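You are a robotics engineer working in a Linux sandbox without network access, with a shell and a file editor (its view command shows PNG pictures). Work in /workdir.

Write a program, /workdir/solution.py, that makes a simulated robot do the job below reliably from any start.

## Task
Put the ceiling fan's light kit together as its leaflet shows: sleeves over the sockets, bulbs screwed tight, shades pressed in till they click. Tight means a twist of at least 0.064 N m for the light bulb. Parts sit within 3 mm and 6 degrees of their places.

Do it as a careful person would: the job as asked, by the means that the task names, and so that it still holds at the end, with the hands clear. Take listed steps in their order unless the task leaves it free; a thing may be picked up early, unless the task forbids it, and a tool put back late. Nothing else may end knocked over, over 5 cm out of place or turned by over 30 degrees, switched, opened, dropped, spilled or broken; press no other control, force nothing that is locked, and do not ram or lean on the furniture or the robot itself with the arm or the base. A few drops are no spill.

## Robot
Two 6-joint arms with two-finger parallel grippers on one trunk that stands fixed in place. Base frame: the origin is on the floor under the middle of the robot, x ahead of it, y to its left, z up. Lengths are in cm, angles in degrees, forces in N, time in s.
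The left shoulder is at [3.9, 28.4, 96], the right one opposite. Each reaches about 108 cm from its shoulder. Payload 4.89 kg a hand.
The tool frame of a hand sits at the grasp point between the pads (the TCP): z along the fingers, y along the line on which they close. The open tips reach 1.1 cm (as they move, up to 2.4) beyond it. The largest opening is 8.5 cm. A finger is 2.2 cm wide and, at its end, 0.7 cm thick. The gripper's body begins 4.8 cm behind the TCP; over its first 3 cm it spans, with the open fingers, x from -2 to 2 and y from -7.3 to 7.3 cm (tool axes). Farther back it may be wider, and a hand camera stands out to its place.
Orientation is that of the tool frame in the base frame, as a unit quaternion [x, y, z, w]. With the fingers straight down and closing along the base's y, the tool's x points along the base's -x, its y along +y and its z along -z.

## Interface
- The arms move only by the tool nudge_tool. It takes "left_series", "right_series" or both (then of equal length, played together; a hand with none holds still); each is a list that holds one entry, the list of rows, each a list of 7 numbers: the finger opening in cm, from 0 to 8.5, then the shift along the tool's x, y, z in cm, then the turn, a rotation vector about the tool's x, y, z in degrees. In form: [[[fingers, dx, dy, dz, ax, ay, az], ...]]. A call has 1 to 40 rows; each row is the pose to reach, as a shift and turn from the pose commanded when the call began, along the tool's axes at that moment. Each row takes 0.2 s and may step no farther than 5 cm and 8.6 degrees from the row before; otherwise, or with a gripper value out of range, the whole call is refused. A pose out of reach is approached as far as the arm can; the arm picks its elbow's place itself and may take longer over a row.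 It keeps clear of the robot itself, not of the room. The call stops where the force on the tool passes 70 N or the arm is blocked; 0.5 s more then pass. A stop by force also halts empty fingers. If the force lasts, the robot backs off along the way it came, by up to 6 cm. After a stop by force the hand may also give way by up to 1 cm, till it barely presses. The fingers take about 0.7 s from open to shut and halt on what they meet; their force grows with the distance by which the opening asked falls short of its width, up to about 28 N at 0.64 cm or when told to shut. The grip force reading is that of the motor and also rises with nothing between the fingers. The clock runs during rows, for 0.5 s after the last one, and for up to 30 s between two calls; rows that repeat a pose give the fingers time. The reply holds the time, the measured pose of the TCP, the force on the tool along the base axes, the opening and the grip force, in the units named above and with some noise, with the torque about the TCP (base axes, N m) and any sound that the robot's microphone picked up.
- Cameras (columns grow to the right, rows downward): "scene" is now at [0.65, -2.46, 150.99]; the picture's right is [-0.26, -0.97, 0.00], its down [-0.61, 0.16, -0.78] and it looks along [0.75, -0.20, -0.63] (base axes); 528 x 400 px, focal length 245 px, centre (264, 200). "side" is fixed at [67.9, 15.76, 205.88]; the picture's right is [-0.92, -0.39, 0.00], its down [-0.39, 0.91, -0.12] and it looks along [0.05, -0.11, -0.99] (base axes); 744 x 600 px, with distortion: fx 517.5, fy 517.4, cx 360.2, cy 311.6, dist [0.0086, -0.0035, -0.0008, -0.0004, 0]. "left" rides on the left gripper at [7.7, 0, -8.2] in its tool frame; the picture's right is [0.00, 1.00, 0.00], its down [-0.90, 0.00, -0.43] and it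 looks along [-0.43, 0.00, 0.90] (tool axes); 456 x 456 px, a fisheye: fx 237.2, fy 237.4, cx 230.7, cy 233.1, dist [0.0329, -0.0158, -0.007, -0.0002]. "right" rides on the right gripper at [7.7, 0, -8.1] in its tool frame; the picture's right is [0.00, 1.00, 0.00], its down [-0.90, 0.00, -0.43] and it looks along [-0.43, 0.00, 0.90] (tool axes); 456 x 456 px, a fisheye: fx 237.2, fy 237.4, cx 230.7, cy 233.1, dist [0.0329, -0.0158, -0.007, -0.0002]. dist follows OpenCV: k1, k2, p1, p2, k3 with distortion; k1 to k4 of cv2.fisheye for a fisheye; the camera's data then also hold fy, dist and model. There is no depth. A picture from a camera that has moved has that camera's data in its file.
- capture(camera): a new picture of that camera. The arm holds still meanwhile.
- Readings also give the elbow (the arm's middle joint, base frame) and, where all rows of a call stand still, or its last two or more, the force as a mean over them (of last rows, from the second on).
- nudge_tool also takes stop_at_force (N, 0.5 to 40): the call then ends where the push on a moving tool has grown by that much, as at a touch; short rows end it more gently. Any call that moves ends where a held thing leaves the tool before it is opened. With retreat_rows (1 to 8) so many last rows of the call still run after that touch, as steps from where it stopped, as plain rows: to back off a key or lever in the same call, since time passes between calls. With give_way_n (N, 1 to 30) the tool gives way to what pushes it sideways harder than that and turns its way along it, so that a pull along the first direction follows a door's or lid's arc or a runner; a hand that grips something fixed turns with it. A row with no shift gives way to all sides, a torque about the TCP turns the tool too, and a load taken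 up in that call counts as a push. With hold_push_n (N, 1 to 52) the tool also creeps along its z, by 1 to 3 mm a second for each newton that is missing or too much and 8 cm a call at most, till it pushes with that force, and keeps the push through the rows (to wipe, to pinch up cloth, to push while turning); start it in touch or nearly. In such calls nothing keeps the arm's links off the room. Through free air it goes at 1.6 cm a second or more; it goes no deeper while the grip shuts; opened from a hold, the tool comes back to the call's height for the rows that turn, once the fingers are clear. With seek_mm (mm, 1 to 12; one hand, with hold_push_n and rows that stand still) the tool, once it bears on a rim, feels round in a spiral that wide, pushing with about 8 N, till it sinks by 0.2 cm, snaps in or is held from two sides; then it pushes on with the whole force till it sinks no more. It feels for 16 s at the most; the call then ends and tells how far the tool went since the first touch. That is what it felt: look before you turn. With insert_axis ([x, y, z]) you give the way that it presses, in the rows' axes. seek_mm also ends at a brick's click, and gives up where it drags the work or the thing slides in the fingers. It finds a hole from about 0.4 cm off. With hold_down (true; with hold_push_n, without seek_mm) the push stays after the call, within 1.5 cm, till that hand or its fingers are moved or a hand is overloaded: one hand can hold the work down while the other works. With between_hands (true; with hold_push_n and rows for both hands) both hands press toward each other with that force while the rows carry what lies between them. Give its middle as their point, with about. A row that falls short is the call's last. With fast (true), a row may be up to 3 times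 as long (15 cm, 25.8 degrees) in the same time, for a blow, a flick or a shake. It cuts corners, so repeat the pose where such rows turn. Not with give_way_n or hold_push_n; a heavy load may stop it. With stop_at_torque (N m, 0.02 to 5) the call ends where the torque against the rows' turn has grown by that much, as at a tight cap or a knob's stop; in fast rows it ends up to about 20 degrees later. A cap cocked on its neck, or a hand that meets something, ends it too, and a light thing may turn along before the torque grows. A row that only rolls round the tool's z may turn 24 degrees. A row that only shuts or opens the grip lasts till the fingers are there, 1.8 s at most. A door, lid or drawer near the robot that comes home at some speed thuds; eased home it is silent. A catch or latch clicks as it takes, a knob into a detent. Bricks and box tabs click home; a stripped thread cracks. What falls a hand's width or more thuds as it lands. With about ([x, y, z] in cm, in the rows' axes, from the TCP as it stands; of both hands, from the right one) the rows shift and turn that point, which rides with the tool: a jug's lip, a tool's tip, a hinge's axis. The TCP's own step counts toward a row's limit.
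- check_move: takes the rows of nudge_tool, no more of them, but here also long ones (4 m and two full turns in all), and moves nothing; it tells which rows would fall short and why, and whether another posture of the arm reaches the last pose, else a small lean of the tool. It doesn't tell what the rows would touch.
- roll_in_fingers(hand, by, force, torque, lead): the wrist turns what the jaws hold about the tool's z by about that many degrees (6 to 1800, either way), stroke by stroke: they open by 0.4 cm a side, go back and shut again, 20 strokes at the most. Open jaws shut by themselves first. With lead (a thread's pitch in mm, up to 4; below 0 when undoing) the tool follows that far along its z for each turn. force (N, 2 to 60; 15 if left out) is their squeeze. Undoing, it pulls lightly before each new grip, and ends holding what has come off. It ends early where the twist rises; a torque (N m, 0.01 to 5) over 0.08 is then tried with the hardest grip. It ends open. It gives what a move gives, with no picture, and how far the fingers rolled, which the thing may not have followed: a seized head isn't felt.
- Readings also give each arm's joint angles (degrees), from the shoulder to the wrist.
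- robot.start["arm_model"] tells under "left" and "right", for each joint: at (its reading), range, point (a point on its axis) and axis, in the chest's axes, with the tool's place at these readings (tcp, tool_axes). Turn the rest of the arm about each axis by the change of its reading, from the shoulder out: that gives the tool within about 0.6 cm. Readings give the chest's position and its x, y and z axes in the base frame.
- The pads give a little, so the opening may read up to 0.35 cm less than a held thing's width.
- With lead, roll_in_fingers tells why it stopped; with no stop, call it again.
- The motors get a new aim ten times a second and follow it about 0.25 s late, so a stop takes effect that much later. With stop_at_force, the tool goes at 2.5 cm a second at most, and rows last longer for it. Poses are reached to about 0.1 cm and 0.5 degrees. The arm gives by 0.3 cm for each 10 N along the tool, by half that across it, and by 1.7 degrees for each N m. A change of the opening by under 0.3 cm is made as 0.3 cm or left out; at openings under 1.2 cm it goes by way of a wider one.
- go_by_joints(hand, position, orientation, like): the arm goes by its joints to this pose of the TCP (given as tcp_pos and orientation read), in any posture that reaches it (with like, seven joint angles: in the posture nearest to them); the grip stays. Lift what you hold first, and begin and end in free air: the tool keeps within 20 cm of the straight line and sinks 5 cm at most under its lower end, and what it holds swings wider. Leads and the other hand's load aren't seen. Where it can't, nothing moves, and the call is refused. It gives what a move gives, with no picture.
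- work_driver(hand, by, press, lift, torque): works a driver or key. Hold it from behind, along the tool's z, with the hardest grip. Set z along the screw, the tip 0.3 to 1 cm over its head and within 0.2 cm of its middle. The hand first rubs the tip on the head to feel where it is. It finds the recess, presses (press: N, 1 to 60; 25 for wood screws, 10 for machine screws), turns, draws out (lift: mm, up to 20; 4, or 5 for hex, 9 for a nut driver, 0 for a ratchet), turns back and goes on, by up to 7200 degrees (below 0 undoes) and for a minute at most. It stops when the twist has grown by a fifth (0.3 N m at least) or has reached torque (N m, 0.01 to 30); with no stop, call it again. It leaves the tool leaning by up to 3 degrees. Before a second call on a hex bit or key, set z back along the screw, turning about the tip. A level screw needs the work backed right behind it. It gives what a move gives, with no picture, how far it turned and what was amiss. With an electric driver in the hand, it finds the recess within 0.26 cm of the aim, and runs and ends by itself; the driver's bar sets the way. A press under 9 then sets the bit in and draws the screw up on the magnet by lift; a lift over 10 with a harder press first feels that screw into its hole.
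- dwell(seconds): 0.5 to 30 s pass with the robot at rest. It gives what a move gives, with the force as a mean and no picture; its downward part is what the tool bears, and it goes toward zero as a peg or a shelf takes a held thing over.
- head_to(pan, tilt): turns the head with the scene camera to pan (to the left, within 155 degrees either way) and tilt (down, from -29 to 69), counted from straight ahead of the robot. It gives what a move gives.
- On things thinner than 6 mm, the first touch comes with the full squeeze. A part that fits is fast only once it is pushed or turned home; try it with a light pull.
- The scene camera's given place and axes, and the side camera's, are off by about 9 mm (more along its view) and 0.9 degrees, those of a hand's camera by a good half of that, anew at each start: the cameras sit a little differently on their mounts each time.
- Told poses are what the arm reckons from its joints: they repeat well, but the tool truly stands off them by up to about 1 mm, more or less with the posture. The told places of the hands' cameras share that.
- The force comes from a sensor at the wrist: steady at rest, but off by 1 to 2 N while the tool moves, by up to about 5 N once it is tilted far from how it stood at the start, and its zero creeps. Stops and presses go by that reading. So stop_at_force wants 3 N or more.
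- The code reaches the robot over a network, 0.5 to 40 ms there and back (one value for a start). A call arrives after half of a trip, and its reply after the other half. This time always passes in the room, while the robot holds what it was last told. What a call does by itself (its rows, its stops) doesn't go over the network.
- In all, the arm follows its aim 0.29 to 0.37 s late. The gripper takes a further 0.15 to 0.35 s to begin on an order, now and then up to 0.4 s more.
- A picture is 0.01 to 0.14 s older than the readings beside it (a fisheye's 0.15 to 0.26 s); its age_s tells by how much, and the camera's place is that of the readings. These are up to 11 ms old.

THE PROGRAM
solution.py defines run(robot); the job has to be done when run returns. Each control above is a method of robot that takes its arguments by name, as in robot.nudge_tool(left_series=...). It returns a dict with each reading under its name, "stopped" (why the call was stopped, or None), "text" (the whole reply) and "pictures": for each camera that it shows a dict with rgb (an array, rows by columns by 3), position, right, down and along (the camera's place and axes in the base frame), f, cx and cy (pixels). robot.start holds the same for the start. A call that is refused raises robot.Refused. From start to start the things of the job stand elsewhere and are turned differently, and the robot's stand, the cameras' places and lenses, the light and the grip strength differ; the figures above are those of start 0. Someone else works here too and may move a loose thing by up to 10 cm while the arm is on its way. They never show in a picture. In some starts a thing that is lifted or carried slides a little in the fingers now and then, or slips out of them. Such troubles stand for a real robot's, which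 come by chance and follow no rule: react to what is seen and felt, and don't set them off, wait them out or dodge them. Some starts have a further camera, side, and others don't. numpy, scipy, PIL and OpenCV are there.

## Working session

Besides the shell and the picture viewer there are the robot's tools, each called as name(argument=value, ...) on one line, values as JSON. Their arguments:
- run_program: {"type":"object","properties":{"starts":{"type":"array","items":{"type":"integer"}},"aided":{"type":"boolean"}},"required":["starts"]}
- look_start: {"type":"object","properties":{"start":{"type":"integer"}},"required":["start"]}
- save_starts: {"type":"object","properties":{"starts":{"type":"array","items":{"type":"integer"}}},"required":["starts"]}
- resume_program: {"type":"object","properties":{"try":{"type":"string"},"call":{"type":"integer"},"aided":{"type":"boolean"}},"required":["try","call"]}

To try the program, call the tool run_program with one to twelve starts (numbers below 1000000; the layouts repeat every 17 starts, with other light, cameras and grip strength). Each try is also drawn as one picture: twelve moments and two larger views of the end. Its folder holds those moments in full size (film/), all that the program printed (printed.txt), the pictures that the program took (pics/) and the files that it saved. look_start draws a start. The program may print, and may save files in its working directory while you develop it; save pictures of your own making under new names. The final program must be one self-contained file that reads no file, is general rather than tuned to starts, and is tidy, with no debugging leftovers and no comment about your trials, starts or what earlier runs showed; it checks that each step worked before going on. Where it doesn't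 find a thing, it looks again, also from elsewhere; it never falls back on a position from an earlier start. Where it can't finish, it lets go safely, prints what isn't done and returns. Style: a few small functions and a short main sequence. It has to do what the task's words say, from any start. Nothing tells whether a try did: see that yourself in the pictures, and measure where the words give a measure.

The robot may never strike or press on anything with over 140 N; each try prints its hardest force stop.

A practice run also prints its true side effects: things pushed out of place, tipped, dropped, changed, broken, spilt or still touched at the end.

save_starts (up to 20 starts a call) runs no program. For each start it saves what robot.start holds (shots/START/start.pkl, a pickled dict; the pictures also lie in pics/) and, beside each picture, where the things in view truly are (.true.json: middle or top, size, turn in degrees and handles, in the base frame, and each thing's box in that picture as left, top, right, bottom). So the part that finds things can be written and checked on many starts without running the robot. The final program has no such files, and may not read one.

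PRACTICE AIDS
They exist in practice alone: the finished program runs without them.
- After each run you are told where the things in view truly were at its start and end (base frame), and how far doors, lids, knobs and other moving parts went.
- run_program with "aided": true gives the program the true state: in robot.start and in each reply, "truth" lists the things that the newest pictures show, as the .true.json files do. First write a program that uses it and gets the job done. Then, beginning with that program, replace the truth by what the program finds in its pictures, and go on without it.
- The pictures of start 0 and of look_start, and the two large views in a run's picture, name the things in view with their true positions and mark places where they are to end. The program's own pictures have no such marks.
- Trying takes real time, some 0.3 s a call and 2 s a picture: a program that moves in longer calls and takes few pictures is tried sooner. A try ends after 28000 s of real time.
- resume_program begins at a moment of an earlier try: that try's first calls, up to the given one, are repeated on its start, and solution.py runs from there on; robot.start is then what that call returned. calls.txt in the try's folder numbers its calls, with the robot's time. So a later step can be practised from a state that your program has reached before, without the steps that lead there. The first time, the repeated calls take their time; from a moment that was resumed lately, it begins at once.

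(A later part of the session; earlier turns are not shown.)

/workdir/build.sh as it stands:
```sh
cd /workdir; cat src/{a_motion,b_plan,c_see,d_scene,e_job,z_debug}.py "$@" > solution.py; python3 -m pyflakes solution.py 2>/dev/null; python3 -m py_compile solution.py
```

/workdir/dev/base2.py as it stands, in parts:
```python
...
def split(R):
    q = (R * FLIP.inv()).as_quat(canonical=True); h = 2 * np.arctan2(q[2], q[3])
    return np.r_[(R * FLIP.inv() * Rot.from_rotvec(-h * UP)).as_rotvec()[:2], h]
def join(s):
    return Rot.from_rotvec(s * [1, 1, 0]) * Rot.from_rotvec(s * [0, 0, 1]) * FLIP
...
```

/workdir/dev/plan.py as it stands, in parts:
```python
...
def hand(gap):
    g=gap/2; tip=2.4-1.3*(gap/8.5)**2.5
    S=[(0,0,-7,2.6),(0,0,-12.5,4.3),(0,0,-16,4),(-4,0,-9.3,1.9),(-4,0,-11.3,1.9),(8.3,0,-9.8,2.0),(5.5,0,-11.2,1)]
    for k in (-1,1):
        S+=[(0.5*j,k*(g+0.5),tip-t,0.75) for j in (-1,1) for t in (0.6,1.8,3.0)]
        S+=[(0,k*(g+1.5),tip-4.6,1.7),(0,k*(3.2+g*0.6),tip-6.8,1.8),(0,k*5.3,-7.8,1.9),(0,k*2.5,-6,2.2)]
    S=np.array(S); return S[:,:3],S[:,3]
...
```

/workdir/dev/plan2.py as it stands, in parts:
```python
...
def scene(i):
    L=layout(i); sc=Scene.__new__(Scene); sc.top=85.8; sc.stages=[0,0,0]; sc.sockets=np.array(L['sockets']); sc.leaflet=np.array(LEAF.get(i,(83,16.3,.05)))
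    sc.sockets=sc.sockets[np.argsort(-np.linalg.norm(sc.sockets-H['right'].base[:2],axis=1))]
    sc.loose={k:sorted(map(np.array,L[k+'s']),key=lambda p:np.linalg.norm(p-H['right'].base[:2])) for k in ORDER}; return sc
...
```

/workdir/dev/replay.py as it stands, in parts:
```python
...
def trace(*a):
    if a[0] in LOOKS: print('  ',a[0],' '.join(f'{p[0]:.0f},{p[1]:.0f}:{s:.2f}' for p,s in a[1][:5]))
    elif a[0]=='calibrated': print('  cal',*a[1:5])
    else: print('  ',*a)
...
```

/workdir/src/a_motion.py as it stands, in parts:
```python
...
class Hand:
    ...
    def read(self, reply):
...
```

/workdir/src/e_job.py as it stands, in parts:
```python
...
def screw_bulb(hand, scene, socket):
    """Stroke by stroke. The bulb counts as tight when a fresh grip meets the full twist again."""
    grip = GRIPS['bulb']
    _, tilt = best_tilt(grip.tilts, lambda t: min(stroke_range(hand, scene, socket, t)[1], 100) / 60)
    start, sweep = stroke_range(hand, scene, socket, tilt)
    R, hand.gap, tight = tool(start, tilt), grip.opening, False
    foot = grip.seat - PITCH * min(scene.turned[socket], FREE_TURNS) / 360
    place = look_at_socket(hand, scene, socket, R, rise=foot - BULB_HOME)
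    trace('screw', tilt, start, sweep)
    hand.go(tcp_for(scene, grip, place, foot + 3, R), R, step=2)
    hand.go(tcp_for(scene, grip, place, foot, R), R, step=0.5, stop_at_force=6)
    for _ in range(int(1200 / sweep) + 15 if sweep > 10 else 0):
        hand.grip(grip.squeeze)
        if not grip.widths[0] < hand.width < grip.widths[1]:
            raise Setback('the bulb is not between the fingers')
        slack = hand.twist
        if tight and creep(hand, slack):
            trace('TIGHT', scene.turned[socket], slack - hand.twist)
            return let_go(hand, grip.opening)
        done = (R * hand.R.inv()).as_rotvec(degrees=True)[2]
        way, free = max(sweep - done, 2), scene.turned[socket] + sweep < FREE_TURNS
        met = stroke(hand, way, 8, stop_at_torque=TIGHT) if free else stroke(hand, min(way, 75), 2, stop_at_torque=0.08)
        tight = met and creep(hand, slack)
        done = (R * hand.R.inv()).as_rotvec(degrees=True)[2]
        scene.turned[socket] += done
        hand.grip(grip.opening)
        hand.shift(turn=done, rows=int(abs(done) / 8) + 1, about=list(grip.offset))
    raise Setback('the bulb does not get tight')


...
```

```bash
cd /workdir && cat > dev/seeks.py <<'EOF'
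import re,sys,glob,numpy as np
out={}
for f in sorted(sum([glob.glob(f'runs/{p}*/log.txt') for p in sys.argv[1:]],[])):
    L=[l for l in open(f) if not l.startswith('      ')]
    for i,l in enumerate(L):
        if l.startswith('>> lowered') and 'put_on/lower' in L[i-1]:
            foot,seat=map(float,l.split()[2:4]); P=lambda l:np.array(re.findall(r'\[([^\]]*)\]',l)[0].split(),float)
            two='put_on/lower' in L[i-2]; a,b=P(L[i-2] if two else L[i-1]),P(L[i-1])
            out.setdefault(seat,[]).append((round(foot+a[2]-b[2],2),round(float(np.hypot(*(a-b)[:2])),2) if two else None,foot,f.split('/')[1][-2:]))
for seat,v in out.items():
    print('seat',seat,'n',len(v),'no seek',sum(x[1] is None for x in v)); print('  ',' '.join(f'{a:.2f}>{c:.2f}({b})' for a,b,c,d in sorted(x for x in v if x[1] is not None)))
EOF
python3 dev/seeks.py 032 036
```

```text
seat 3.95 n 81 no seek 17
   5.15>4.03(0.1) 5.86>3.91(0.35) 5.93>3.95(0.1) 6.01>3.98(0.08) 6.01>4.01(0.12) 6.06>4.06(0.04) 7.11>5.50(0.03) 7.19>3.62(0.36) 7.32>3.73(0.1) 7.56>3.97(0.17) 7.56>3.97(0.19) 7.57>7.59(0.12) 7.57>3.99(0.15) 7.58>7.55(0.08) 7.58>3.98(0.11) 7.58>3.95(0.13) 7.58>3.97(0.17) 7.58>3.98(0.18) 7.58>3.97(0.2) 7.58>4.02(0.23) 7.59>3.98(0.13) 7.59>3.98(0.25) 7.59>4.01(0.29) 7.60>4.02(0.06) 7.60>4.02(0.13) 7.61>3.96(0.06) 7.61>3.99(0.08) 7.61>4.01(0.08) 7.61>4.04(0.14) 7.61>4.05(0.18) 7.61>4.03(0.38) 7.62>4.03(0.05) 7.62>4.02(0.15) 7.62>3.99(0.16) 7.62>4.01(0.17) 7.63>4.04(0.09) 7.63>6.04(0.11) 7.63>4.01(0.17) 7.63>4.02(0.21) 7.64>4.05(0.08) 7.64>4.06(0.09) 7.64>4.02(0.1) 7.64>4.06(0.1) 7.64>4.05(0.12) 7.64>4.07(0.12) 7.64>4.05(0.2) 7.64>7.62(0.25) 7.65>4.05(0.03) 7.65>4.03(0.09) 7.65>4.03(0.12) 7.65>4.04(0.14) 7.65>4.08(0.14) 7.65>7.63(0.16) 7.65>7.67(0.16) 7.65>7.65(0.63) 7.66>4.08(0.05) 7.66>7.65(0.09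) 7.66>7.65(0.1) 7.66>6.06(0.13) 7.66>7.64(0.6) 7.67>4.06(0.14) 7.67>4.09(0.14) 7.70>4.10(0.12) 8.38>4.78(0.13)
seat 6.9 n 82 no seek 40
   7.16>7.01(0.09) 7.18>6.96(0.27) 7.18>7.03(0.36) 7.18>7.00(0.41) 7.22>7.03(0.17) 7.23>6.96(0.92) 7.26>6.98(0.34) 7.27>7.02(0.26) 7.27>6.96(0.67) 7.27>6.79(0.72) 7.28>6.99(0.19) 7.29>6.98(0.32) 7.30>6.99(0.61) 7.33>6.98(0.06) 7.35>7.04(0.04) 7.35>7.00(0.28) 7.36>7.00(0.12) 7.36>7.00(0.2) 7.37>7.04(0.12) 7.38>7.01(0.07) 7.39>7.08(0.33) 7.41>7.10(0.28) 7.42>7.06(0.71) 7.43>7.03(0.17) 7.43>6.98(0.58) 7.46>7.05(0.05) 7.47>7.06(0.08) 7.47>7.01(0.28) 7.47>6.97(0.52) 7.49>7.05(0.07) 7.52>7.39(0.54) 7.54>7.00(0.1) 7.54>6.92(0.24) 7.55>7.08(0.23) 7.57>6.96(0.44) 7.58>6.97(0.32) 7.59>7.04(0.06) 7.59>7.07(0.13) 7.61>7.02(0.16) 7.61>7.03(0.46) 7.66>7.04(0.16) 7.69>7.06(0.22)
seat 4.15 n 62 no seek 40
   4.48>4.26(0.43) 4.86>3.95(0.11) 5.03>4.09(0.24) 5.06>4.10(0.09) 5.07>4.09(0.18) 5.10>4.24(0.12) 5.12>4.16(0.06) 5.12>4.28(0.07) 5.12>4.13(0.09) 5.12>4.11(0.13) 5.15>4.32(0.1) 5.16>4.19(0.07) 5.16>4.25(0.13) 5.17>4.30(0.36) 5.18>4.32(0.09) 5.18>4.33(0.22) 5.19>4.31(0.11) 5.23>4.26(0.16) 5.24>4.32(0.07) 5.26>4.34(0.07) 5.29>4.41(0.17) 5.47>4.55(0.15)
```

```bash
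cd /workdir && python3 - <<'EOF'
p='src/e_job.py'; s=open(p).read()
a="            trace('TIGHT', scene.turned[socket], slack - hand.twist)\n"
assert a in s
s=s.replace(a,a+"            print(f'bulb {socket + 1}: tight with {slack - hand.twist:.2f} N m')\n")
open(p,'w').write(s)
EOF
cat > final.sh <<'EOF'
cd /workdir; cat src/{a_motion,b_plan,c_see,d_scene,e_job}.py | grep -vE '^\s*trace\(' > ${1:-solution.py}; python3 -m pyflakes ${1:-solution.py} 2>/dev/null; python3 -m py_compile ${1:-solution.py}
EOF
bash final.sh /tmp/final.py; wc -l /tmp/final.py; grep -n "trace" /tmp/final.py; bash build.sh; python3 dev/dry.py 0 7 | cut -c1-100
```

```text
888 /tmp/final.py
bulb 1: tight with 0.20 N m
bulb 2: tight with 0.20 N m
bulb 3: tight with 0.20 N m
0 740s cpu 8 1.3@10 1.3@10 -3.0@45 ('hand over', np.float64(-1.619110483301399), np.float64(35.0), a
bulb 1: tight with 0.20 N m
bulb 2: tight with 0.20 N m
bulb 3: tight with 0.20 N m
7 689s cpu 4 1.3@15 1.3@10 0.7@20 1.3@15 [20:70,102] 1.3@10 [0:75,120] 1.3@25 [0:75,120] 1.3@33 p20 
```

run_program(starts=[60,61,62,63,64,65,66,67,68,69,70,71])

```text
start 60: the program ran to its end; ended at 1209 s after 599 calls; force stops 0; side effects: none; picture: runs/040_start60/film.png
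truly, at the start (base frame, cm): fan light fitter middle [90.3, -17.2, 89.6], turned -63.0 degrees; socket sleeve middle [70.0, 10.7, 87.5], turned -26.0 degrees; socket sleeve middle [78.0, 11.2, 87.5], turned 20.0 degrees; socket sleeve middle [99.3, 2.2, 87.5], turned 1.0 degrees; light bulb middle [69.8, 2.6, 90.5], turned 3.0 degrees; bell shade middle [75.2, -38.0, 90.2], turned 9.0 degrees; light bulb middle [76.3, 3.0, 90.5], turned 3.0 degrees; bell shade middle [95.0, -38.9, 90.2], turned -4.0 degrees; light bulb middle [82.8, 3.4, 90.5], turned 3.0 degrees; bell shade middle [75.3, -53.5, 90.2], turned 9.0 degrees; light kit leaflet middle [83.8, 37.9, 99.1], turned -97.0 degrees
truly, at the end (base frame, cm): fan light fitter middle [89.9, -16.9, 89.6], turned -63.0 degrees; socket sleeve middle [95.3, -14.1, 91.5], turned 40.0 degrees; socket sleeve middle [87.8, -26.0, 91.5], turned -41.0 degrees; socket sleeve middle [81.3, -13.4, 91.5], turned -7.0 degrees; light bulb middle [95.4, -14.1, 96.0], turned 44.0 degrees; bell shade middle [95.4, -14.1, 94.2], turned 32.0 degrees; light bulb middle [87.7, -26.0, 96.0], turned 73.0 degrees; bell shade middle [81.2, -13.4, 94.2], turned -7.0 degrees; light bulb middle [81.2, -13.4, 96.0], turned 49.0 degrees; bell shade middle [87.7, -26.0, 94.2], turned 16.0 degrees
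truly, parts that move: hall chest first right drawer slides from 0 (shut) to 300 (open) mm: 0 at the start, 0 to 0 on the way, 0 at the end; hall chest first centre drawer slides from 0 (shut) to 300 (open) mm: 0 at the start, 0 to 0 on the way, 0 at the end; hall chest first left drawer slides from 0 (shut) to 300 (open) mm: 0 at the start, 0 to 0 on the way, 0 at the end; hall chest second centre drawer slides from 0 (shut) to 300 (open) mm: 0 at the start, 0 to 0 on the way, 0 at the end; hall chest second right drawer slides from 0 (shut) to 300 (open) mm: 0 at the start, 0 to 0 on the way, 0 at the end
bulb 1: tight with 0.19 N m
bulb 2: the socket does not look as it should
bulb 2: the socket does not look as it should
bulb 2: tight with 0.17 N m
bulb 3: tight with 0.24 N m
The light kit is together.

start 61: the program ran to its end; ended at 1034 s after 475 calls; force stops 0; side effects: none; picture: runs/040_start61/film.png
truly, at the start (base frame, cm): fan light fitter middle [85.5, -17.8, 89.6], turned -73.0 degrees; socket sleeve middle [73.2, 17.3, 87.5], turned 5.0 degrees; socket sleeve middle [82.1, 13.5, 87.5], turned -21.0 degrees; socket sleeve middle [99.6, 1.1, 87.5], turned 29.0 degrees; light bulb middle [73.3, 5.8, 90.5], turned -7.0 degrees; bell shade middle [74.1, -37.0, 90.2], turned 1.0 degrees; light bulb middle [79.8, 5.0, 90.5], turned -7.0 degrees; bell shade middle [93.8, -37.0, 90.2], turned 2.0 degrees; light bulb middle [86.2, 4.3, 90.5], turned -7.0 degrees; bell shade middle [89.4, -53.6, 90.2], turned -13.0 degrees; bulb holder middle [79.8, 5.0, 86.9], turned -97.0 degrees; light kit leaflet middle [88.0, 38.5, 99.1], turned -95.0 degrees
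truly, at the end (base frame, cm): fan light fitter middle [85.2, -18.0, 89.6], turned -74.0 degrees; socket sleeve middle [91.2, -16.3, 91.5], turned -15.0 degrees; socket sleeve middle [81.5, -26.5, 91.5], turned -67.0 degrees; socket sleeve middle [77.4, -12.9, 91.5], turned 24.0 degrees; light bulb middle [91.2, -16.2, 96.0], turned 60.0 degrees; bell shade middle [91.2, -16.2, 94.2], turned -7.0 degrees; light bulb middle [81.4, -26.5, 96.0], turned 74.0 degrees; bell shade middle [77.4, -12.9, 94.2], turned -26.0 degrees; light bulb middle [77.4, -12.9, 96.0], turned 38.0 degrees; bell shade middle [81.4, -26.5, 94.2], turned 10.0 degrees
truly, parts that move: hall chest first right drawer slides from 0 (shut) to 300 (open) mm: 0 at the start, 0 to 0 on the way, 0 at the end; hall chest first centre drawer slides from 0 (shut) to 300 (open) mm: 0 at the start, 0 to 0 on the way, 0 at the end; hall chest first left drawer slides from 0 (shut) to 300 (open) mm: 0 at the start, 0 to 0 on the way, 0 at the end; hall chest second centre drawer slides from 0 (shut) to 300 (open) mm: 0 at the start, 0 to 0 on the way, 0 at the end; hall chest second left drawer slides from 0 (shut) to 300 (open) mm: 0 at the start, 0 to 0 on the way, 0 at the end; hall chest second right drawer slides from 0 (shut) to 300 (open) mm: 0 at the start, 0 to 0 on the way, 0 at the end
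bulb 1: tight with 0.24 N m
bulb 2: tight with 0.22 N m
bulb 3: tight with 0.19 N m
The light kit is together.

start 62: the program ran to its end; ended at 1151 s after 576 calls; force stops 0; side effects: none; picture: runs/040_start62/film.png
truly, at the start (base frame, cm): fan light fitter middle [91.0, -14.8, 89.6], turned -73.0 degrees; socket sleeve middle [79.5, 17.6, 87.5], turned 9.0 degrees; socket sleeve middle [73.8, 14.8, 87.5], turned -8.0 degrees; socket sleeve middle [93.8, 8.1, 87.5], turned -36.0 degrees; light bulb middle [73.9, 4.3, 90.5], turned 4.0 degrees; bell shade middle [74.2, -36.5, 90.2], turned -3.0 degrees; light bulb middle [80.4, 4.7, 90.5], turned 4.0 degrees; bell shade middle [95.3, -40.5, 90.2], turned -12.0 degrees; light bulb middle [86.9, 5.1, 90.5], turned 4.0 degrees; bell shade middle [78.3, -54.1, 90.2], turned 22.0 degrees; bulb holder middle [80.4, 4.7, 86.9], turned -86.0 degrees
truly, at the end (base frame, cm): fan light fitter middle [90.9, -15.0, 89.6], turned -75.0 degrees; socket sleeve middle [83.3, -9.7, 91.5], turned -20.0 degrees; socket sleeve middle [96.9, -13.4, 91.5], turned -7.0 degrees; socket sleeve middle [86.9, -23.3, 91.5], turned -56.0 degrees; light bulb middle [96.9, -13.4, 96.0], turned 56.0 degrees; bell shade middle [96.9, -13.4, 94.2], turned -14.0 degrees; light bulb middle [83.2, -9.6, 96.0], turned 75.0 degrees; bell shade middle [86.8, -23.4, 94.2], turned 10.0 degrees; light bulb middle [86.8, -23.4, 96.0], turned 49.0 degrees; bell shade middle [83.2, -9.6, 94.2], turned 33.0 degrees
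truly, parts that move: hall chest first right drawer slides from 0 (shut) to 300 (open) mm: 0 at the start, 0 to 0 on the way, 0 at the end; hall chest first centre drawer slides from 0 (shut) to 300 (open) mm: 0 at the start, 0 to 0 on the way, 0 at the end; hall chest first left drawer slides from 0 (shut) to 300 (open) mm: 0 at the start, 0 to 0 on the way, 0 at the end; hall chest second centre drawer slides from 0 (shut) to 300 (open) mm: 0 at the start, 0 to 0 on the way, 0 at the end; hall chest second left drawer slides from 0 (shut) to 300 (open) mm: 0 at the start, 0 to 0 on the way, 0 at the end; hall chest second right drawer slides from 0 (shut) to 300 (open) mm: 0 at the start, 0 to 0 on the way, 0 at the end
sleeve 2: the sleeve is not where it was
bulb 1: tight with 0.21 N m
bulb 2: tight with 0.24 N m
bulb 3: tight with 0.18 N m
The light kit is together.

start 63: the program ran to its end; ended at 980 s after 471 calls; force stops 0; side effects: none; picture: runs/040_start63/film.png
truly, at the start (base frame, cm): fan light fitter middle [81.3, -18.0, 89.6], turned -78.0 degrees; socket sleeve middle [69.6, 13.3, 87.5], turned 0.0 degrees; socket sleeve middle [74.5, 15.9, 87.5], turned 12.0 degrees; socket sleeve middle [92.6, 13.2, 87.5], turned -38.0 degrees; light bulb middle [73.6, 3.4, 90.5], turned -12.0 degrees; bell shade middle [74.9, -36.8, 90.2], turned 2.0 degrees; light bulb middle [80.0, 2.1, 90.5], turned -12.0 degrees; bell shade middle [92.9, -37.3, 90.2], turned -9.0 degrees; light bulb middle [86.4, 0.8, 90.5], turned -12.0 degrees; bell shade middle [85.1, -55.0, 90.2], turned -24.0 degrees; bulb holder middle [80.0, 2.1, 86.9], turned -102.0 degrees
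truly, at the end (base frame, cm): fan light fitter middle [81.1, -18.1, 89.6], turned -78.0 degrees; socket sleeve middle [87.2, -16.9, 91.5], turned -9.0 degrees; socket sleeve middle [73.8, -12.3, 91.5], turned -9.0 degrees; socket sleeve middle [76.6, -26.3, 91.5], turned -114.0 degrees; light bulb middle [87.2, -16.8, 96.0], turned 73.0 degrees; bell shade middle [87.2, -16.8, 94.2], turned 53.0 degrees; light bulb middle [73.7, -12.3, 96.0], turned 74.0 degrees; bell shade middle [76.6, -26.2, 94.2], turned 7.0 degrees; light bulb middle [76.6, -26.2, 96.0], turned 35.0 degrees; bell shade middle [73.7, -12.3, 94.2], turned -10.0 degrees
truly, parts that move: hall chest first right drawer slides from 0 (shut) to 300 (open) mm: 0 at the start, 0 to 0 on the way, 0 at the end; hall chest first centre drawer slides from 0 (shut) to 300 (open) mm: 0 at the start, 0 to 0 on the way, 0 at the end; hall chest first left drawer slides from 0 (shut) to 300 (open) mm: 0 at the start, 0 to 0 on the way, 0 at the end; hall chest second centre drawer slides from 0 (shut) to 300 (open) mm: 0 at the start, 0 to 0 on the way, 0 at the end; hall chest second left drawer slides from 0 (shut) to 300 (open) mm: 0 at the start, 0 to 0 on the way, 0 at the end; hall chest second right drawer slides from 0 (shut) to 300 (open) mm: 0 at the start, 0 to 0 on the way, 0 at the end
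bulb 1: tight with 0.27 N m
bulb 2: tight with 0.28 N m
bulb 3: tight with 0.18 N m
The light kit is together.

start 64: the program ran to its end; ended at 1101 s after 513 calls; force stops 0; side effects: none; picture: runs/040_start64/film.png
truly, at the start (base frame, cm): fan light fitter middle [91.8, -16.1, 89.6], turned -115.0 degrees; socket sleeve middle [69.7, 15.2, 87.5], turned 14.0 degrees; socket sleeve middle [79.0, 12.3, 87.5], turned -19.0 degrees; socket sleeve middle [96.6, 4.7, 87.5], turned 7.0 degrees; light bulb middle [70.4, 2.9, 90.5], turned 9.0 degrees; bell shade middle [72.2, -37.2, 90.2], turned 4.0 degrees; light bulb middle [76.8, 3.9, 90.5], turned 9.0 degrees; bell shade middle [88.9, -38.2, 90.2], turned -6.0 degrees; light bulb middle [83.2, 4.9, 90.5], turned 9.0 degrees; bell shade middle [78.6, -51.9, 90.2], turned -20.0 degrees; light kit leaflet middle [88.5, 37.5, 99.1], turned -93.0 degrees; bulb holder middle [76.8, 3.9, 86.9], turned -81.0 degrees; hall chest first left drawer middle [79.9, 39.0, 72.1], slid to 0.0 (shut 0.0, open 30.0)
truly, at the end (base frame, cm): fan light fitter middle [91.6, -16.4, 89.6], turned -116.0 degrees; socket sleeve middle [97.2, -19.1, 91.5], turned 33.0 degrees; socket sleeve middle [89.2, -7.3, 91.5], turned -47.0 degrees; socket sleeve middle [83.0, -20.1, 91.5], turned -9.0 degrees; light bulb middle [97.1, -19.1, 96.0], turned 49.0 degrees; bell shade middle [97.1, -19.1, 94.2], turned 33.0 degrees; light bulb middle [89.2, -7.3, 96.0], turned 64.0 degrees; bell shade middle [83.0, -20.1, 94.2], turned 6.0 degrees; light bulb middle [83.0, -20.1, 96.0], turned 52.0 degrees; bell shade middle [89.2, -7.3, 94.2], turned -32.0 degrees
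truly, parts that move: hall chest first left drawer slides from 0 (shut) to 300 (open) mm: 0 at the start, 0 to 0 on the way, 0 at the end; hall chest first right drawer slides from 0 (shut) to 300 (open) mm: 0 at the start, 0 to 0 on the way, 0 at the end; hall chest first centre drawer slides from 0 (shut) to 300 (open) mm: 0 at the start, 0 to 0 on the way, 0 at the end; hall chest second centre drawer slides from 0 (shut) to 300 (open) mm: 0 at the start, 0 to 0 on the way, 0 at the end; hall chest second right drawer slides from 0 (shut) to 300 (open) mm: 0 at the start, 0 to 0 on the way, 0 at the end
sleeve 3: the right hand did not get there: stopped in row 5 (right hand): the held thing left the tool; the commanded pose is now the measured one
sleeve 3: the sleeve is not in the fingers
bulb 1: tight with 0.19 N m
bulb 2: tight with 0.49 N m
bulb 3: tight with 0.24 N m
The light kit is together.

start 65: the program ran to its end; ended at 1078 s after 505 calls; force stops 0; side effects: none; picture: runs/040_start65/film.png
truly, at the start (base frame, cm): fan light fitter middle [81.4, -12.1, 89.6], turned -81.0 degrees; socket sleeve middle [75.5, 13.5, 87.5], turned 11.0 degrees; socket sleeve middle [80.0, 13.0, 87.5], turned 0.0 degrees; socket sleeve middle [95.0, 11.5, 87.5], turned -24.0 degrees; light bulb middle [75.5, 5.4, 90.5], turned 1.0 degrees; bell shade middle [77.0, -38.0, 90.2], turned 3.0 degrees; light bulb middle [82.0, 5.5, 90.5], turned 1.0 degrees; bell shade middle [92.3, -34.1, 90.2], turned -14.0 degrees; light bulb middle [88.5, 5.6, 90.5], turned 1.0 degrees; bell shade middle [87.5, -53.6, 90.2], turned 2.0 degrees; bulb holder middle [82.0, 5.5, 86.9], turned -89.0 degrees; light kit leaflet middle [91.5, 37.0, 99.1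], turned -91.0 degrees
truly, at the end (base frame, cm): fan light fitter middle [81.4, -12.1, 89.6], turned -87.0 degrees; socket sleeve middle [87.6, -11.7, 91.5], turned 45.0 degrees; socket sleeve middle [75.0, -5.4, 91.5], turned -55.0 degrees; socket sleeve middle [75.8, -19.5, 91.5], turned -94.0 degrees; light bulb middle [87.6, -11.7, 96.0], turned 69.0 degrees; bell shade middle [87.6, -11.7, 94.2], turned 27.0 degrees; light bulb middle [74.9, -5.3, 96.0], turned 50.0 degrees; bell shade middle [75.8, -19.5, 94.2], turned 4.0 degrees; light bulb middle [75.8, -19.5, 96.0], turned 46.0 degrees; bell shade middle [74.9, -5.3, 94.2], turned 18.0 degrees
truly, parts that move: hall chest first right drawer slides from 0 (shut) to 300 (open) mm: 0 at the start, 0 to 0 on the way, 0 at the end; hall chest first centre drawer slides from 0 (shut) to 300 (open) mm: 0 at the start, 0 to 0 on the way, 0 at the end; hall chest first left drawer slides from 0 (shut) to 300 (open) mm: 0 at the start, 0 to 0 on the way, 0 at the end; hall chest second centre drawer slides from 0 (shut) to 300 (open) mm: 0 at the start, 0 to 0 on the way, 0 at the end; hall chest second left drawer slides from 0 (shut) to 300 (open) mm: 0 at the start, 0 to 0 on the way, 0 at the end; hall chest second right drawer slides from 0 (shut) to 300 (open) mm: 0 at the start, 0 to 0 on the way, 0 at the end
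bulb 1: tight with 0.21 N m
bulb 2: tight with 0.22 N m
bulb 3: tight with 0.25 N m
shade 1: the shade is not where it was
The light kit is together.

start 66: the program ran to its end; ended at 1010 s after 484 calls; force stops 0; side effects: none; picture: runs/040_start66/film.png
truly, at the start (base frame, cm): fan light fitter middle [88.4, -17.8, 89.6], turned -74.0 degrees; socket sleeve middle [75.1, 8.2, 87.5], turned 35.0 degrees; socket sleeve middle [75.6, 15.5, 87.5], turned -10.0 degrees; socket sleeve middle [87.0, 8.5, 87.5], turned -23.0 degrees; light bulb middle [74.2, 0.4, 90.5], turned -1.0 degrees; bell shade middle [74.8, -37.6, 90.2], turned 1.0 degrees; light bulb middle [80.7, 0.3, 90.5], turned -1.0 degrees; bell shade middle [98.9, -37.6, 90.2], turned -11.0 degrees; light bulb middle [87.2, 0.2, 90.5], turned -1.0 degrees; bell shade middle [81.7, -50.8, 90.2], turned 19.0 degrees; light kit leaflet middle [90.6, 37.1, 99.1], turned -89.0 degrees; bulb holder middle [80.7, 0.3, 86.9], turned -91.0 degrees
truly, at the end (base frame, cm): fan light fitter middle [88.4, -17.6, 89.6], turned -73.0 degrees; socket sleeve middle [94.3, -15.8, 91.5], turned -8.0 degrees; socket sleeve middle [80.5, -12.6, 91.5], turned -33.0 degrees; socket sleeve middle [84.7, -26.2, 91.5], turned -51.0 degrees; light bulb middle [94.3, -15.8, 96.0], turned 56.0 degrees; bell shade middle [94.3, -15.8, 94.2], turned 3.0 degrees; light bulb middle [80.4, -12.6, 96.0], turned 74.0 degrees; bell shade middle [84.6, -26.2, 94.2], turned 17.0 degrees; light bulb middle [84.6, -26.2, 96.0], turned 47.0 degrees; bell shade middle [80.4, -12.6, 94.2], turned 21.0 degrees
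truly, parts that move: hall chest first right drawer slides from 0 (shut) to 300 (open) mm: 0 at the start, 0 to 0 on the way, 0 at the end; hall chest first centre drawer slides from 0 (shut) to 300 (open) mm: 0 at the start, 0 to 0 on the way, 0 at the end; hall chest first left drawer slides from 0 (shut) to 300 (open) mm: 0 at the start, 0 to 0 on the way, 0 at the end; hall chest second centre drawer slides from 0 (shut) to 300 (open) mm: 0 at the start, 0 to 0 on the way, 0 at the end; hall chest second left drawer slides from 0 (shut) to 300 (open) mm: 0 at the start, 0 to 0 on the way, 0 at the end; hall chest second right drawer slides from 0 (shut) to 300 (open) mm: 0 at the start, 0 to 0 on the way, 0 at the end
bulb 1: tight with 0.22 N m
bulb 2: tight with 0.23 N m
bulb 3: tight with 0.20 N m
The light kit is together.

start 67: the program ran to its end; ended at 1003 s after 488 calls; force stops 0; side effects: none; picture: runs/040_start67/film.png
truly, at the start (base frame, cm): fan light fitter middle [87.8, -14.4, 89.6], turned -121.0 degrees; socket sleeve middle [73.2, 16.1, 87.5], turned -8.0 degrees; socket sleeve middle [80.1, 13.9, 87.5], turned 29.0 degrees; socket sleeve middle [86.8, 10.9, 87.5], turned -31.0 degrees; light bulb middle [76.9, 4.5, 90.5], turned -2.0 degrees; bell shade middle [76.8, -36.5, 90.2], turned -13.0 degrees; light bulb middle [83.4, 4.2, 90.5], turned -2.0 degrees; bell shade middle [95.2, -40.3, 90.2], turned 10.0 degrees; light bulb middle [89.9, 4.0, 90.5], turned -2.0 degrees; bell shade middle [88.3, -55.2, 90.2], turned 0.0 degrees; light kit leaflet middle [88.6, 38.6, 99.1], turned -93.0 degrees; bulb holder middle [83.4, 4.2, 86.9], turned -92.0 degrees
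truly, at the end (base frame, cm): fan light fitter middle [87.6, -15.2, 89.6], turned -119.0 degrees; socket sleeve middle [93.1, -18.2, 91.5], turned -21.0 degrees; socket sleeve middle [85.8, -6.1, 91.5], turned 17.0 degrees; socket sleeve middle [78.9, -18.4, 91.5], turned -41.0 degrees; light bulb middle [93.1, -18.2, 96.0], turned 52.0 degrees; bell shade middle [93.1, -18.2, 94.2], turned 8.0 degrees; light bulb middle [85.7, -6.0, 96.0], turned 73.0 degrees; bell shade middle [78.9, -18.5, 94.2], turned 32.0 degrees; light bulb middle [78.9, -18.5, 96.0], turned 56.0 degrees; bell shade middle [85.7, -6.0, 94.2], turned 0.0 degrees
truly, parts that move: hall chest first right drawer slides from 0 (shut) to 300 (open) mm: 0 at the start, 0 to 0 on the way, 0 at the end; hall chest first centre drawer slides from 0 (shut) to 300 (open) mm: 0 at the start, 0 to 0 on the way, 0 at the end; hall chest first left drawer slides from 0 (shut) to 300 (open) mm: 0 at the start, 0 to 0 on the way, 0 at the end; hall chest second centre drawer slides from 0 (shut) to 300 (open) mm: 0 at the start, 0 to 0 on the way, 0 at the end; hall chest second left drawer slides from 0 (shut) to 300 (open) mm: 0 at the start, 0 to 0 on the way, 0 at the end; hall chest second right drawer slides from 0 (shut) to 300 (open) mm: 0 at the start, 0 to 0 on the way, 0 at the end
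bulb 1: tight with 0.20 N m
bulb 2: tight with 0.26 N m
bulb 3: tight with 0.26 N m
The light kit is together.

start 68: the program ran to its end; ended at 1207 s after 546 calls; force stops 0; side effects: none; picture: runs/040_start68/film.png
truly, at the start (base frame, cm): fan light fitter middle [81.9, -18.0, 89.6], turned -102.0 degrees; socket sleeve middle [71.0, 16.3, 87.5], turned -15.0 degrees; socket sleeve middle [69.5, 10.3, 87.5], turned -11.0 degrees; socket sleeve middle [100.6, 15.0, 87.5], turned -28.0 degrees; light bulb middle [71.6, 3.9, 90.5], turned -9.0 degrees; bell shade middle [74.9, -38.2, 90.2], turned 5.0 degrees; light bulb middle [78.0, 2.9, 90.5], turned -9.0 degrees; bell shade middle [94.4, -37.1, 90.2], turned -7.0 degrees; light bulb middle [84.4, 1.8, 90.5], turned -9.0 degrees; bell shade middle [74.6, -53.0, 90.2], turned -26.0 degrees; light kit leaflet middle [84.9, 38.7, 99.1], turned -90.0 degrees; bulb holder middle [78.0, 2.9, 86.9], turned -99.0 degrees
truly, at the end (base frame, cm): fan light fitter middle [82.0, -18.1, 89.6], turned -102.0 degrees; socket sleeve middle [77.6, -9.8, 91.5], turned -20.0 degrees; socket sleeve middle [88.1, -19.3, 91.5], turned 60.0 degrees; socket sleeve middle [74.6, -23.8, 91.5], turned -45.0 degrees; light bulb middle [88.1, -19.4, 96.0], turned 75.0 degrees; bell shade middle [88.1, -19.4, 94.2], turned 62.0 degrees; light bulb middle [77.5, -9.9, 96.0], turned 72.0 degrees; bell shade middle [74.6, -23.8, 94.2], turned 9.0 degrees; light bulb middle [74.6, -23.8, 96.0], turned 19.0 degrees; bell shade middle [77.5, -9.9, 94.2], turned -31.0 degrees
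truly, parts that move: hall chest first right drawer slides from 0 (shut) to 300 (open) mm: 0 at the start, 0 to 0 on the way, 0 at the end; hall chest first centre drawer slides from 0 (shut) to 300 (open) mm: 0 at the start, 0 to 0 on the way, 0 at the end; hall chest first left drawer slides from 0 (shut) to 300 (open) mm: 0 at the start, 0 to 0 on the way, 0 at the end; hall chest second centre drawer slides from 0 (shut) to 300 (open) mm: 0 at the start, 0 to 0 on the way, 0 at the end; hall chest second left drawer slides from 0 (shut) to 300 (open) mm: 0 at the start, 0 to 0 on the way, 0 at the end; hall chest second right drawer slides from 0 (shut) to 300 (open) mm: 0 at the start, 0 to 0 on the way, 0 at the end
bulb 1: tight with 0.20 N m
bulb 2: tight with 0.26 N m
bulb 3: tight with 0.26 N m
The light kit is together.

start 69: the program ran to its end; ended at 1011 s after 483 calls; force stops 0; side effects: none; picture: runs/040_start69/film.png
truly, at the start (base frame, cm): fan light fitter middle [84.1, -13.6, 89.6], turned -102.0 degrees; socket sleeve middle [69.7, 12.2, 87.5], turned -14.0 degrees; socket sleeve middle [82.3, 12.7, 87.5], turned 2.0 degrees; socket sleeve middle [92.2, 12.8, 87.5], turned -8.0 degrees; light bulb middle [75.5, 4.6, 90.5], turned -5.0 degrees; bell shade middle [73.1, -37.7, 90.2], turned 11.0 degrees; light bulb middle [82.0, 4.0, 90.5], turned -5.0 degrees; bell shade middle [88.4, -35.6, 90.2], turned 12.0 degrees; light bulb middle [88.5, 3.5, 90.5], turned -5.0 degrees; bell shade middle [80.3, -51.0, 90.2], turned 4.0 degrees; bulb holder middle [82.0, 4.0, 86.9], turned -95.0 degrees
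truly, at the end (base frame, cm): fan light fitter middle [84.3, -14.4, 89.6], turned -102.0 degrees; socket sleeve middle [90.4, -15.6, 91.5], turned -3.0 degrees; socket sleeve middle [79.8, -6.2, 91.5], turned -6.0 degrees; socket sleeve middle [76.9, -20.0, 91.5], turned -78.0 degrees; light bulb middle [90.4, -15.7, 96.0], turned 53.0 degrees; bell shade middle [90.4, -15.7, 94.2], turned 52.0 degrees; light bulb middle [79.8, -6.2, 96.0], turned 67.0 degrees; bell shade middle [76.9, -20.1, 94.2], turned 21.0 degrees; light bulb middle [76.9, -20.1, 96.0], turned 46.0 degrees; bell shade middle [79.8, -6.2, 94.2], turned -2.0 degrees
truly, parts that move: hall chest first right drawer slides from 0 (shut) to 300 (open) mm: 0 at the start, 0 to 0 on the way, 0 at the end; hall chest first centre drawer slides from 0 (shut) to 300 (open) mm: 0 at the start, 0 to 0 on the way, 0 at the end; hall chest first left drawer slides from 0 (shut) to 300 (open) mm: 0 at the start, 0 to 0 on the way, 0 at the end; hall chest second centre drawer slides from 0 (shut) to 300 (open) mm: 0 at the start, 0 to 0 on the way, 0 at the end; hall chest second right drawer slides from 0 (shut) to 300 (open) mm: 0 at the start, 0 to 0 on the way, 0 at the end
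bulb 1: tight with 0.27 N m
bulb 2: tight with 0.21 N m
bulb 3: tight with 0.27 N m
The light kit is together.

start 70: the program ran to its end; ended at 1056 s after 494 calls; force stops 0; side effects: none; picture: runs/040_start70/film.png
truly, at the start (base frame, cm): fan light fitter middle [86.8, -18.2, 89.6], turned -95.0 degrees; socket sleeve middle [83.3, 6.7, 87.5], turned -29.0 degrees; socket sleeve middle [75.3, 7.3, 87.5], turned 18.0 degrees; socket sleeve middle [88.9, 9.5, 87.5], turned 13.0 degrees; light bulb middle [69.9, -0.9, 90.5], turned -2.0 degrees; bell shade middle [75.1, -38.1, 90.2], turned 4.0 degrees; light bulb middle [76.4, -1.1, 90.5], turned -2.0 degrees; bell shade middle [92.2, -37.3, 90.2], turned 17.0 degrees; light bulb middle [82.9, -1.3, 90.5], turned -2.0 degrees; bell shade middle [83.0, -52.3, 90.2], turned 12.0 degrees
truly, at the end (base frame, cm): fan light fitter middle [87.1, -18.5, 89.6], turned -97.0 degrees; socket sleeve middle [82.0, -10.7, 91.5], turned -66.0 degrees; socket sleeve middle [93.2, -19.3, 91.5], turned 14.0 degrees; socket sleeve middle [80.2, -24.8, 91.5], turned -9.0 degrees; light bulb middle [93.3, -19.3, 96.0], turned 56.0 degrees; bell shade middle [93.3, -19.3, 94.2], turned 42.0 degrees; light bulb middle [81.9, -10.7, 96.0], turned 74.0 degrees; bell shade middle [80.2, -24.8, 94.2], turned 24.0 degrees; light bulb middle [80.2, -24.8, 96.0], turned 118.0 degrees; bell shade middle [81.9, -10.7, 94.2], turned 9.0 degrees
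truly, parts that move: hall chest first right drawer slides from 0 (shut) to 300 (open) mm: 0 at the start, 0 to 0 on the way, 0 at the end; hall chest first centre drawer slides from 0 (shut) to 300 (open) mm: 0 at the start, 0 to 0 on the way, 0 at the end; hall chest first left drawer slides from 0 (shut) to 300 (open) mm: 0 at the start, 0 to 0 on the way, 0 at the end; hall chest second centre drawer slides from 0 (shut) to 300 (open) mm: 0 at the start, 0 to 0 on the way, 0 at the end; hall chest second right drawer slides from 0 (shut) to 300 (open) mm: 0 at the start, 0 to 0 on the way, 0 at the end
bulb 1: tight with 0.27 N m
bulb 2: tight with 0.20 N m
bulb 3: tight with 0.24 N m
The light kit is together.

start 71: the program ran to its end; ended at 1017 s after 491 calls; force stops 0; side effects: none; picture: runs/040_start71/film.png
truly, at the start (base frame, cm): fan light fitter middle [87.0, -13.4, 89.6], turned -59.0 degrees; socket sleeve middle [69.4, 16.3, 87.5], turned 24.0 degrees; socket sleeve middle [82.2, 14.8, 87.5], turned -16.0 degrees; socket sleeve middle [90.6, 12.8, 87.5], turned -35.0 degrees; light bulb middle [71.3, 5.4, 90.5], turned -2.0 degrees; bell shade middle [73.5, -35.1, 90.2], turned 19.0 degrees; light bulb middle [77.8, 5.2, 90.5], turned -2.0 degrees; bell shade middle [96.5, -37.7, 90.2], turned -9.0 degrees; light bulb middle [84.3, 5.0, 90.5], turned -2.0 degrees; bell shade middle [93.7, -54.8, 90.2], turned 2.0 degrees
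truly, at the end (base frame, cm): fan light fitter middle [87.0, -13.3, 89.6], turned -59.0 degrees; socket sleeve middle [92.3, -10.1, 91.5], turned 26.0 degrees; socket sleeve middle [85.3, -22.5, 91.5], turned -37.0 degrees; socket sleeve middle [78.1, -10.3, 91.5], turned -88.0 degrees; light bulb middle [92.4, -10.2, 96.0], turned 44.0 degrees; bell shade middle [92.4, -10.2, 94.2], turned 20.0 degrees; light bulb middle [85.4, -22.5, 96.0], turned 74.0 degrees; bell shade middle [78.2, -10.3, 94.2], turned -4.0 degrees; light bulb middle [78.2, -10.3, 96.0], turned 44.0 degrees; bell shade middle [85.4, -22.5, 94.2], turned 34.0 degrees
truly, parts that move: hall chest first right drawer slides from 0 (shut) to 300 (open) mm: 0 at the start, 0 to 0 on the way, 0 at the end; hall chest first centre drawer slides from 0 (shut) to 300 (open) mm: 0 at the start, 0 to 0 on the way, 0 at the end; hall chest first left drawer slides from 0 (shut) to 300 (open) mm: 0 at the start, 0 to 0 on the way, 0 at the end; hall chest second centre drawer slides from 0 (shut) to 300 (open) mm: 0 at the start, 0 to 0 on the way, 0 at the end; hall chest second left drawer slides from 0 (shut) to 300 (open) mm: 0 at the start, 0 to 0 on the way, 0 at the end; hall chest second right drawer slides from 0 (shut) to 300 (open) mm: 0 at the start, 0 to 0 on the way, 0 at the end
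bulb 1: tight with 0.17 N m
bulb 2: tight with 0.28 N m
bulb 3: tight with 0.23 N m
The light kit is together.
```

```bash
cd /workdir && show(){ awk -v a=$2 -v b=$3 '/^[0-9]+ /{n=$1} n>=a && n<=b' runs/$1/log.txt | cut -c1-190; }; n=$(grep -m1 "left the tool" runs/040_start64/log.txt | cut -d' ' -f1); grep -n "left the tool" runs/040_start64/log.txt | cut -c1-100; n=$(grep "left the tool" runs/040_start64/log.txt | grep take | head -1| cut -d' ' -f1); show 040_start64 $((n-7)) $((n+36)) | grep -v "sweep"
```

```text
94:74 t165 r line_up/hover/go [94.12 3.42 101.83] zyz [ 29 150   1] F [-0.1 -1.6 -1.7] tw 0.01 w 1.6
554:473 t1030 r install/click_shade/shift [88.23 -7.50 100.29] zyz [ 21 160   0] F [ 0.1 -1.  -0.2] 
1 t2 l <lambda>/park/go [44.97 41.95 119.00] zyz [-45 180 -45] F [ 0.  -0.4 -0.4] tw 0.01 w 8.53 
15 t27 r <lambda>/explore/go [87.07 -18.96 104.42] zyz [ 120  180 -120] F [ 0.  -0.1 -0.2] tw -0.00 w 8.53 
16 picture 016_<lambda>_explore
17 t30 r <lambda>/explore/go [83.99 -19.26 102.62] zyz [  0 147  90] F [ 0.8 -1.  -1.7] tw -0.02 w 8.53 
18 picture 018_<lambda>_explore
19 t32 r <lambda>/explore/go [89.63 -14.29 105.10] zyz [-50 155   0] F [ 0.8  0.9 -1.4] tw -0.04 w 8.53 
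20 picture 020_<lambda>_explore
21 t35 r <lambda>/explore/go [88.73 -16.45 104.64] zyz [  4 175   4] F [ 0.  -0.2 -0.3] tw -0.02 w 8.53 
22 picture 022_<lambda>_explore
23 t37 r <lambda>/explore/go [87.13 -14.96 104.87] zyz [  0 145   0] F [ 0.9 -1.3 -2.1] tw -0.01 w 8.53 
24 picture 024_<lambda>_explore
25 t40 r <lambda>/explore/go [89.73 -15.83 105.12] zyz [ 60 155   0] F [-0.8 -2.2 -0.6] tw 0.03 w 8.53 
26 picture 026_<lambda>_explore
27 t43 r <lambda>/explore/go [84.99 -12.39 104.35] zyz [-120  180  120] F [ 0.3 -0.1 -0.2] tw -0.00 w 8.53 
28 picture 028_<lambda>_explore
>> calibrated 34 0.21 [-0.45 0.14 -0.56] [-0.09 0.40 0.05] [[97.30 -18.65 93.38] [89.13 -7.04 93.40] [83.16 -19.93 93.35]]
>> shade (([78.50 -52.00], 0.67), ([88.75 -38.25], 0.67), ([72.00 -37.25], 0.61), ([88.50 23.25], 0.14), ([91.25 35.00], 0.12), ([88.00 12.50], 0.10), ([78.00 19.00], 0.10), ([79.25 2.50], 0
>> bulb (([76.75 4.00], 0.56), ([83.00 5.00], 0.53), ([70.25 3.00], 0.53), ([93.50 -39.75], 0.25), ([82.50 -54.75], 0.23), ([69.50 -41.25], 0.21), ([75.25 -55.25], 0.21), ([92.75 14.50], 0.2
>> sleeve (([79.00 12.25], 0.47), ([96.50 4.75], 0.40), ([69.75 15.25], 0.37), ([62.50 32.00], 0.09), ([62.50 27.75], 0.07), ([60.50 31.75], 0.06), ([62.50 -2.50], 0.05), ([62.50 29.75], 0.0
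>> leaflet [77.54 17.19 -0.06] 0.75
>> chosen sleeve 0 1.30 15 [69.64 15.21]
29 t63 r take/hover/go [69.36 15.19 101.91] zyz [  8 165   0] F [ 0.1 -0.5 -1. ] tw -0.01 w 4.0 
30 picture 030_fetch_and_put_on_take
>> refind sleeve [69.64 15.21] [-0.00 0.01] 0.85
31 t66 r fetch_and_put_on/take/go [69.35 15.17 92.93] zyz [  9 165   0] F [ 0.5  0.1 -0.8] tw -0.01 w 4.0 
32 picture 032_fetch_and_put_on_take
>> refind sleeve [69.64 15.22] [-0.02 -0.03] 0.91
33 t68 r fetch_and_put_on/take/go [69.28 15.21 89.83] zyz [ 10 165   1] F [ 0.4 -0.2 -0.4] tw -0.00 w 4.0 
34 t70 r take/grip/shift [69.28 15.22 89.84] zyz [ 10 165   1] F [ 0.3 -0.2 -0.4] tw -0.00 w 2.45 
35 t72 r fetch_and_put_on/take/go [69.33 15.20 92.88] zyz [  8 165   0] F [-0.2 -0.3 -1.4] tw 0.01 w 2.45 
36 t74 r line_up/hover/go [69.31 15.20 101.79] zyz [  8 165   0] F [ 0.3 -0.4 -1.1] tw 0.01 w 2.35 
```

```bash
cd /workdir && grep -B9 "TIGHT.* 0.49" runs/040_start64/log.txt | cut -c1-170; echo; grep -E "^>> (fitter|stage|survey|lowered|slide|screw|TIGHT|chosen)|picture .*(look_at|line_up)" runs/040_start60/log.txt | awk '/chosen bulb 1/{p=1} /chosen bulb 2/{p=0} p' | cut -c1-150
```

```text
300 t679 r screw_bulb/creep/shift [89.01 -7.22 96.98] zyz [ 29 165  -3] F [ 0.1 -1.8 -0.2] tw -0.09 w 3.45 
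301 t680 r screw_bulb/creep/shift [89.01 -7.22 96.97] zyz [ 29 165  -3] F [ 0.3 -1.1 -0.1] tw -0.11 w 3.45 
302 t681 r screw_bulb/creep/shift [89.01 -7.21 96.97] zyz [ 28 165  -3] F [ 0.4 -1.3 -0.2] tw -0.11 w 3.45 
303 t682 r screw_bulb/creep/shift [89.01 -7.21 96.97] zyz [ 28 165  -3] F [ 0.3 -1.4  0. ] tw -0.27 w 3.45 
304 t684 r screw_bulb/grip/shift [89.01 -7.21 96.97] zyz [ 27 165  -3] F [ 0.1 -1.1 -0.1] tw -0.00 w 5.05 
305 t686 r install/screw_bulb/shift [89.16 -7.31 96.91] zyz [ 80 165  -2] F [-0.3 -1.5 -0.2] tw 0.03 w 5.05 
306 t688 r screw_bulb/grip/shift [89.16 -7.31 96.95] zyz [ 80 165  -2] F [-0.3 -1.6  0.2] tw 0.02 w 3.45 
307 t690 r screw_bulb/creep/shift [89.15 -7.31 96.95] zyz [ 79 165  -2] F [ 0.2 -1.3  0.3] tw -0.14 w 3.45 
308 t690 r screw_bulb/creep/shift [89.16 -7.32 96.95] zyz [ 80 165  -2] F [ 1.4 -1.3  0.3] tw -0.47 w 3.45 
>> TIGHT 1081.01 0.49

>> chosen bulb 1 1.30 0 [76.14 3.19]
215 picture 215_put_on_line_up
>> fitter (2, 1, 1) 1 [0.10 -0.08 -0.02] [0.00 -0.00] 0.18
>> lowered 0.80 0.80 stopped in row 16 (right hand): the force on the tool changed by as much as was asked; the commanded pose now lies on the row's l
>> survey 1.21 [[95.56 -14.07] [88.06 -26.07] [81.56 -13.32]]
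>> stage 2 -0.02
>> chosen bulb 1 1.30 0 [76.12 3.21]
247 picture 247_put_on_line_up
>> fitter (2, 1, 1) 1 [-0.01 0.06 0.08] [-0.00 -0.00] 0.19
>> lowered 0.75 0.80 stopped in row 16 (right hand): the force on the tool changed by as much as was asked; the commanded pose now lies on the row's l
>> survey 1.22 [[95.39 -14.07] [87.89 -26.07] [81.39 -13.57]]
>> stage 2 -0.00
>> chosen bulb 1 1.30 0 [76.11 2.95]
279 picture 279_put_on_line_up
>> fitter (2, 1, 1) 1 [0.17 0.06 0.10] [0.00 0.00] 0.23
>> slide [0.00 0.00 0.00] [-0.00 -0.00 0.00]
>> lowered 7.12 6.90 stopped in row 2 (right hand): it sank and bears again, or is held from two sides; the commanded pose is now the measured one
294 picture 294_screw_bulb_look_at_socket
>> fitter (2, 2, 1) 1 [-0.12 -0.01 -0.13] [0.00 0.00] 0.74
>> screw 0 75.00 120
>> TIGHT 1077.11 0.17
368 picture 368_install_look_at_socket
>> fitter (2, 2, 1) 1 [-0.13 0.06 -0.03] [0.06 -0.01] 0.72
```

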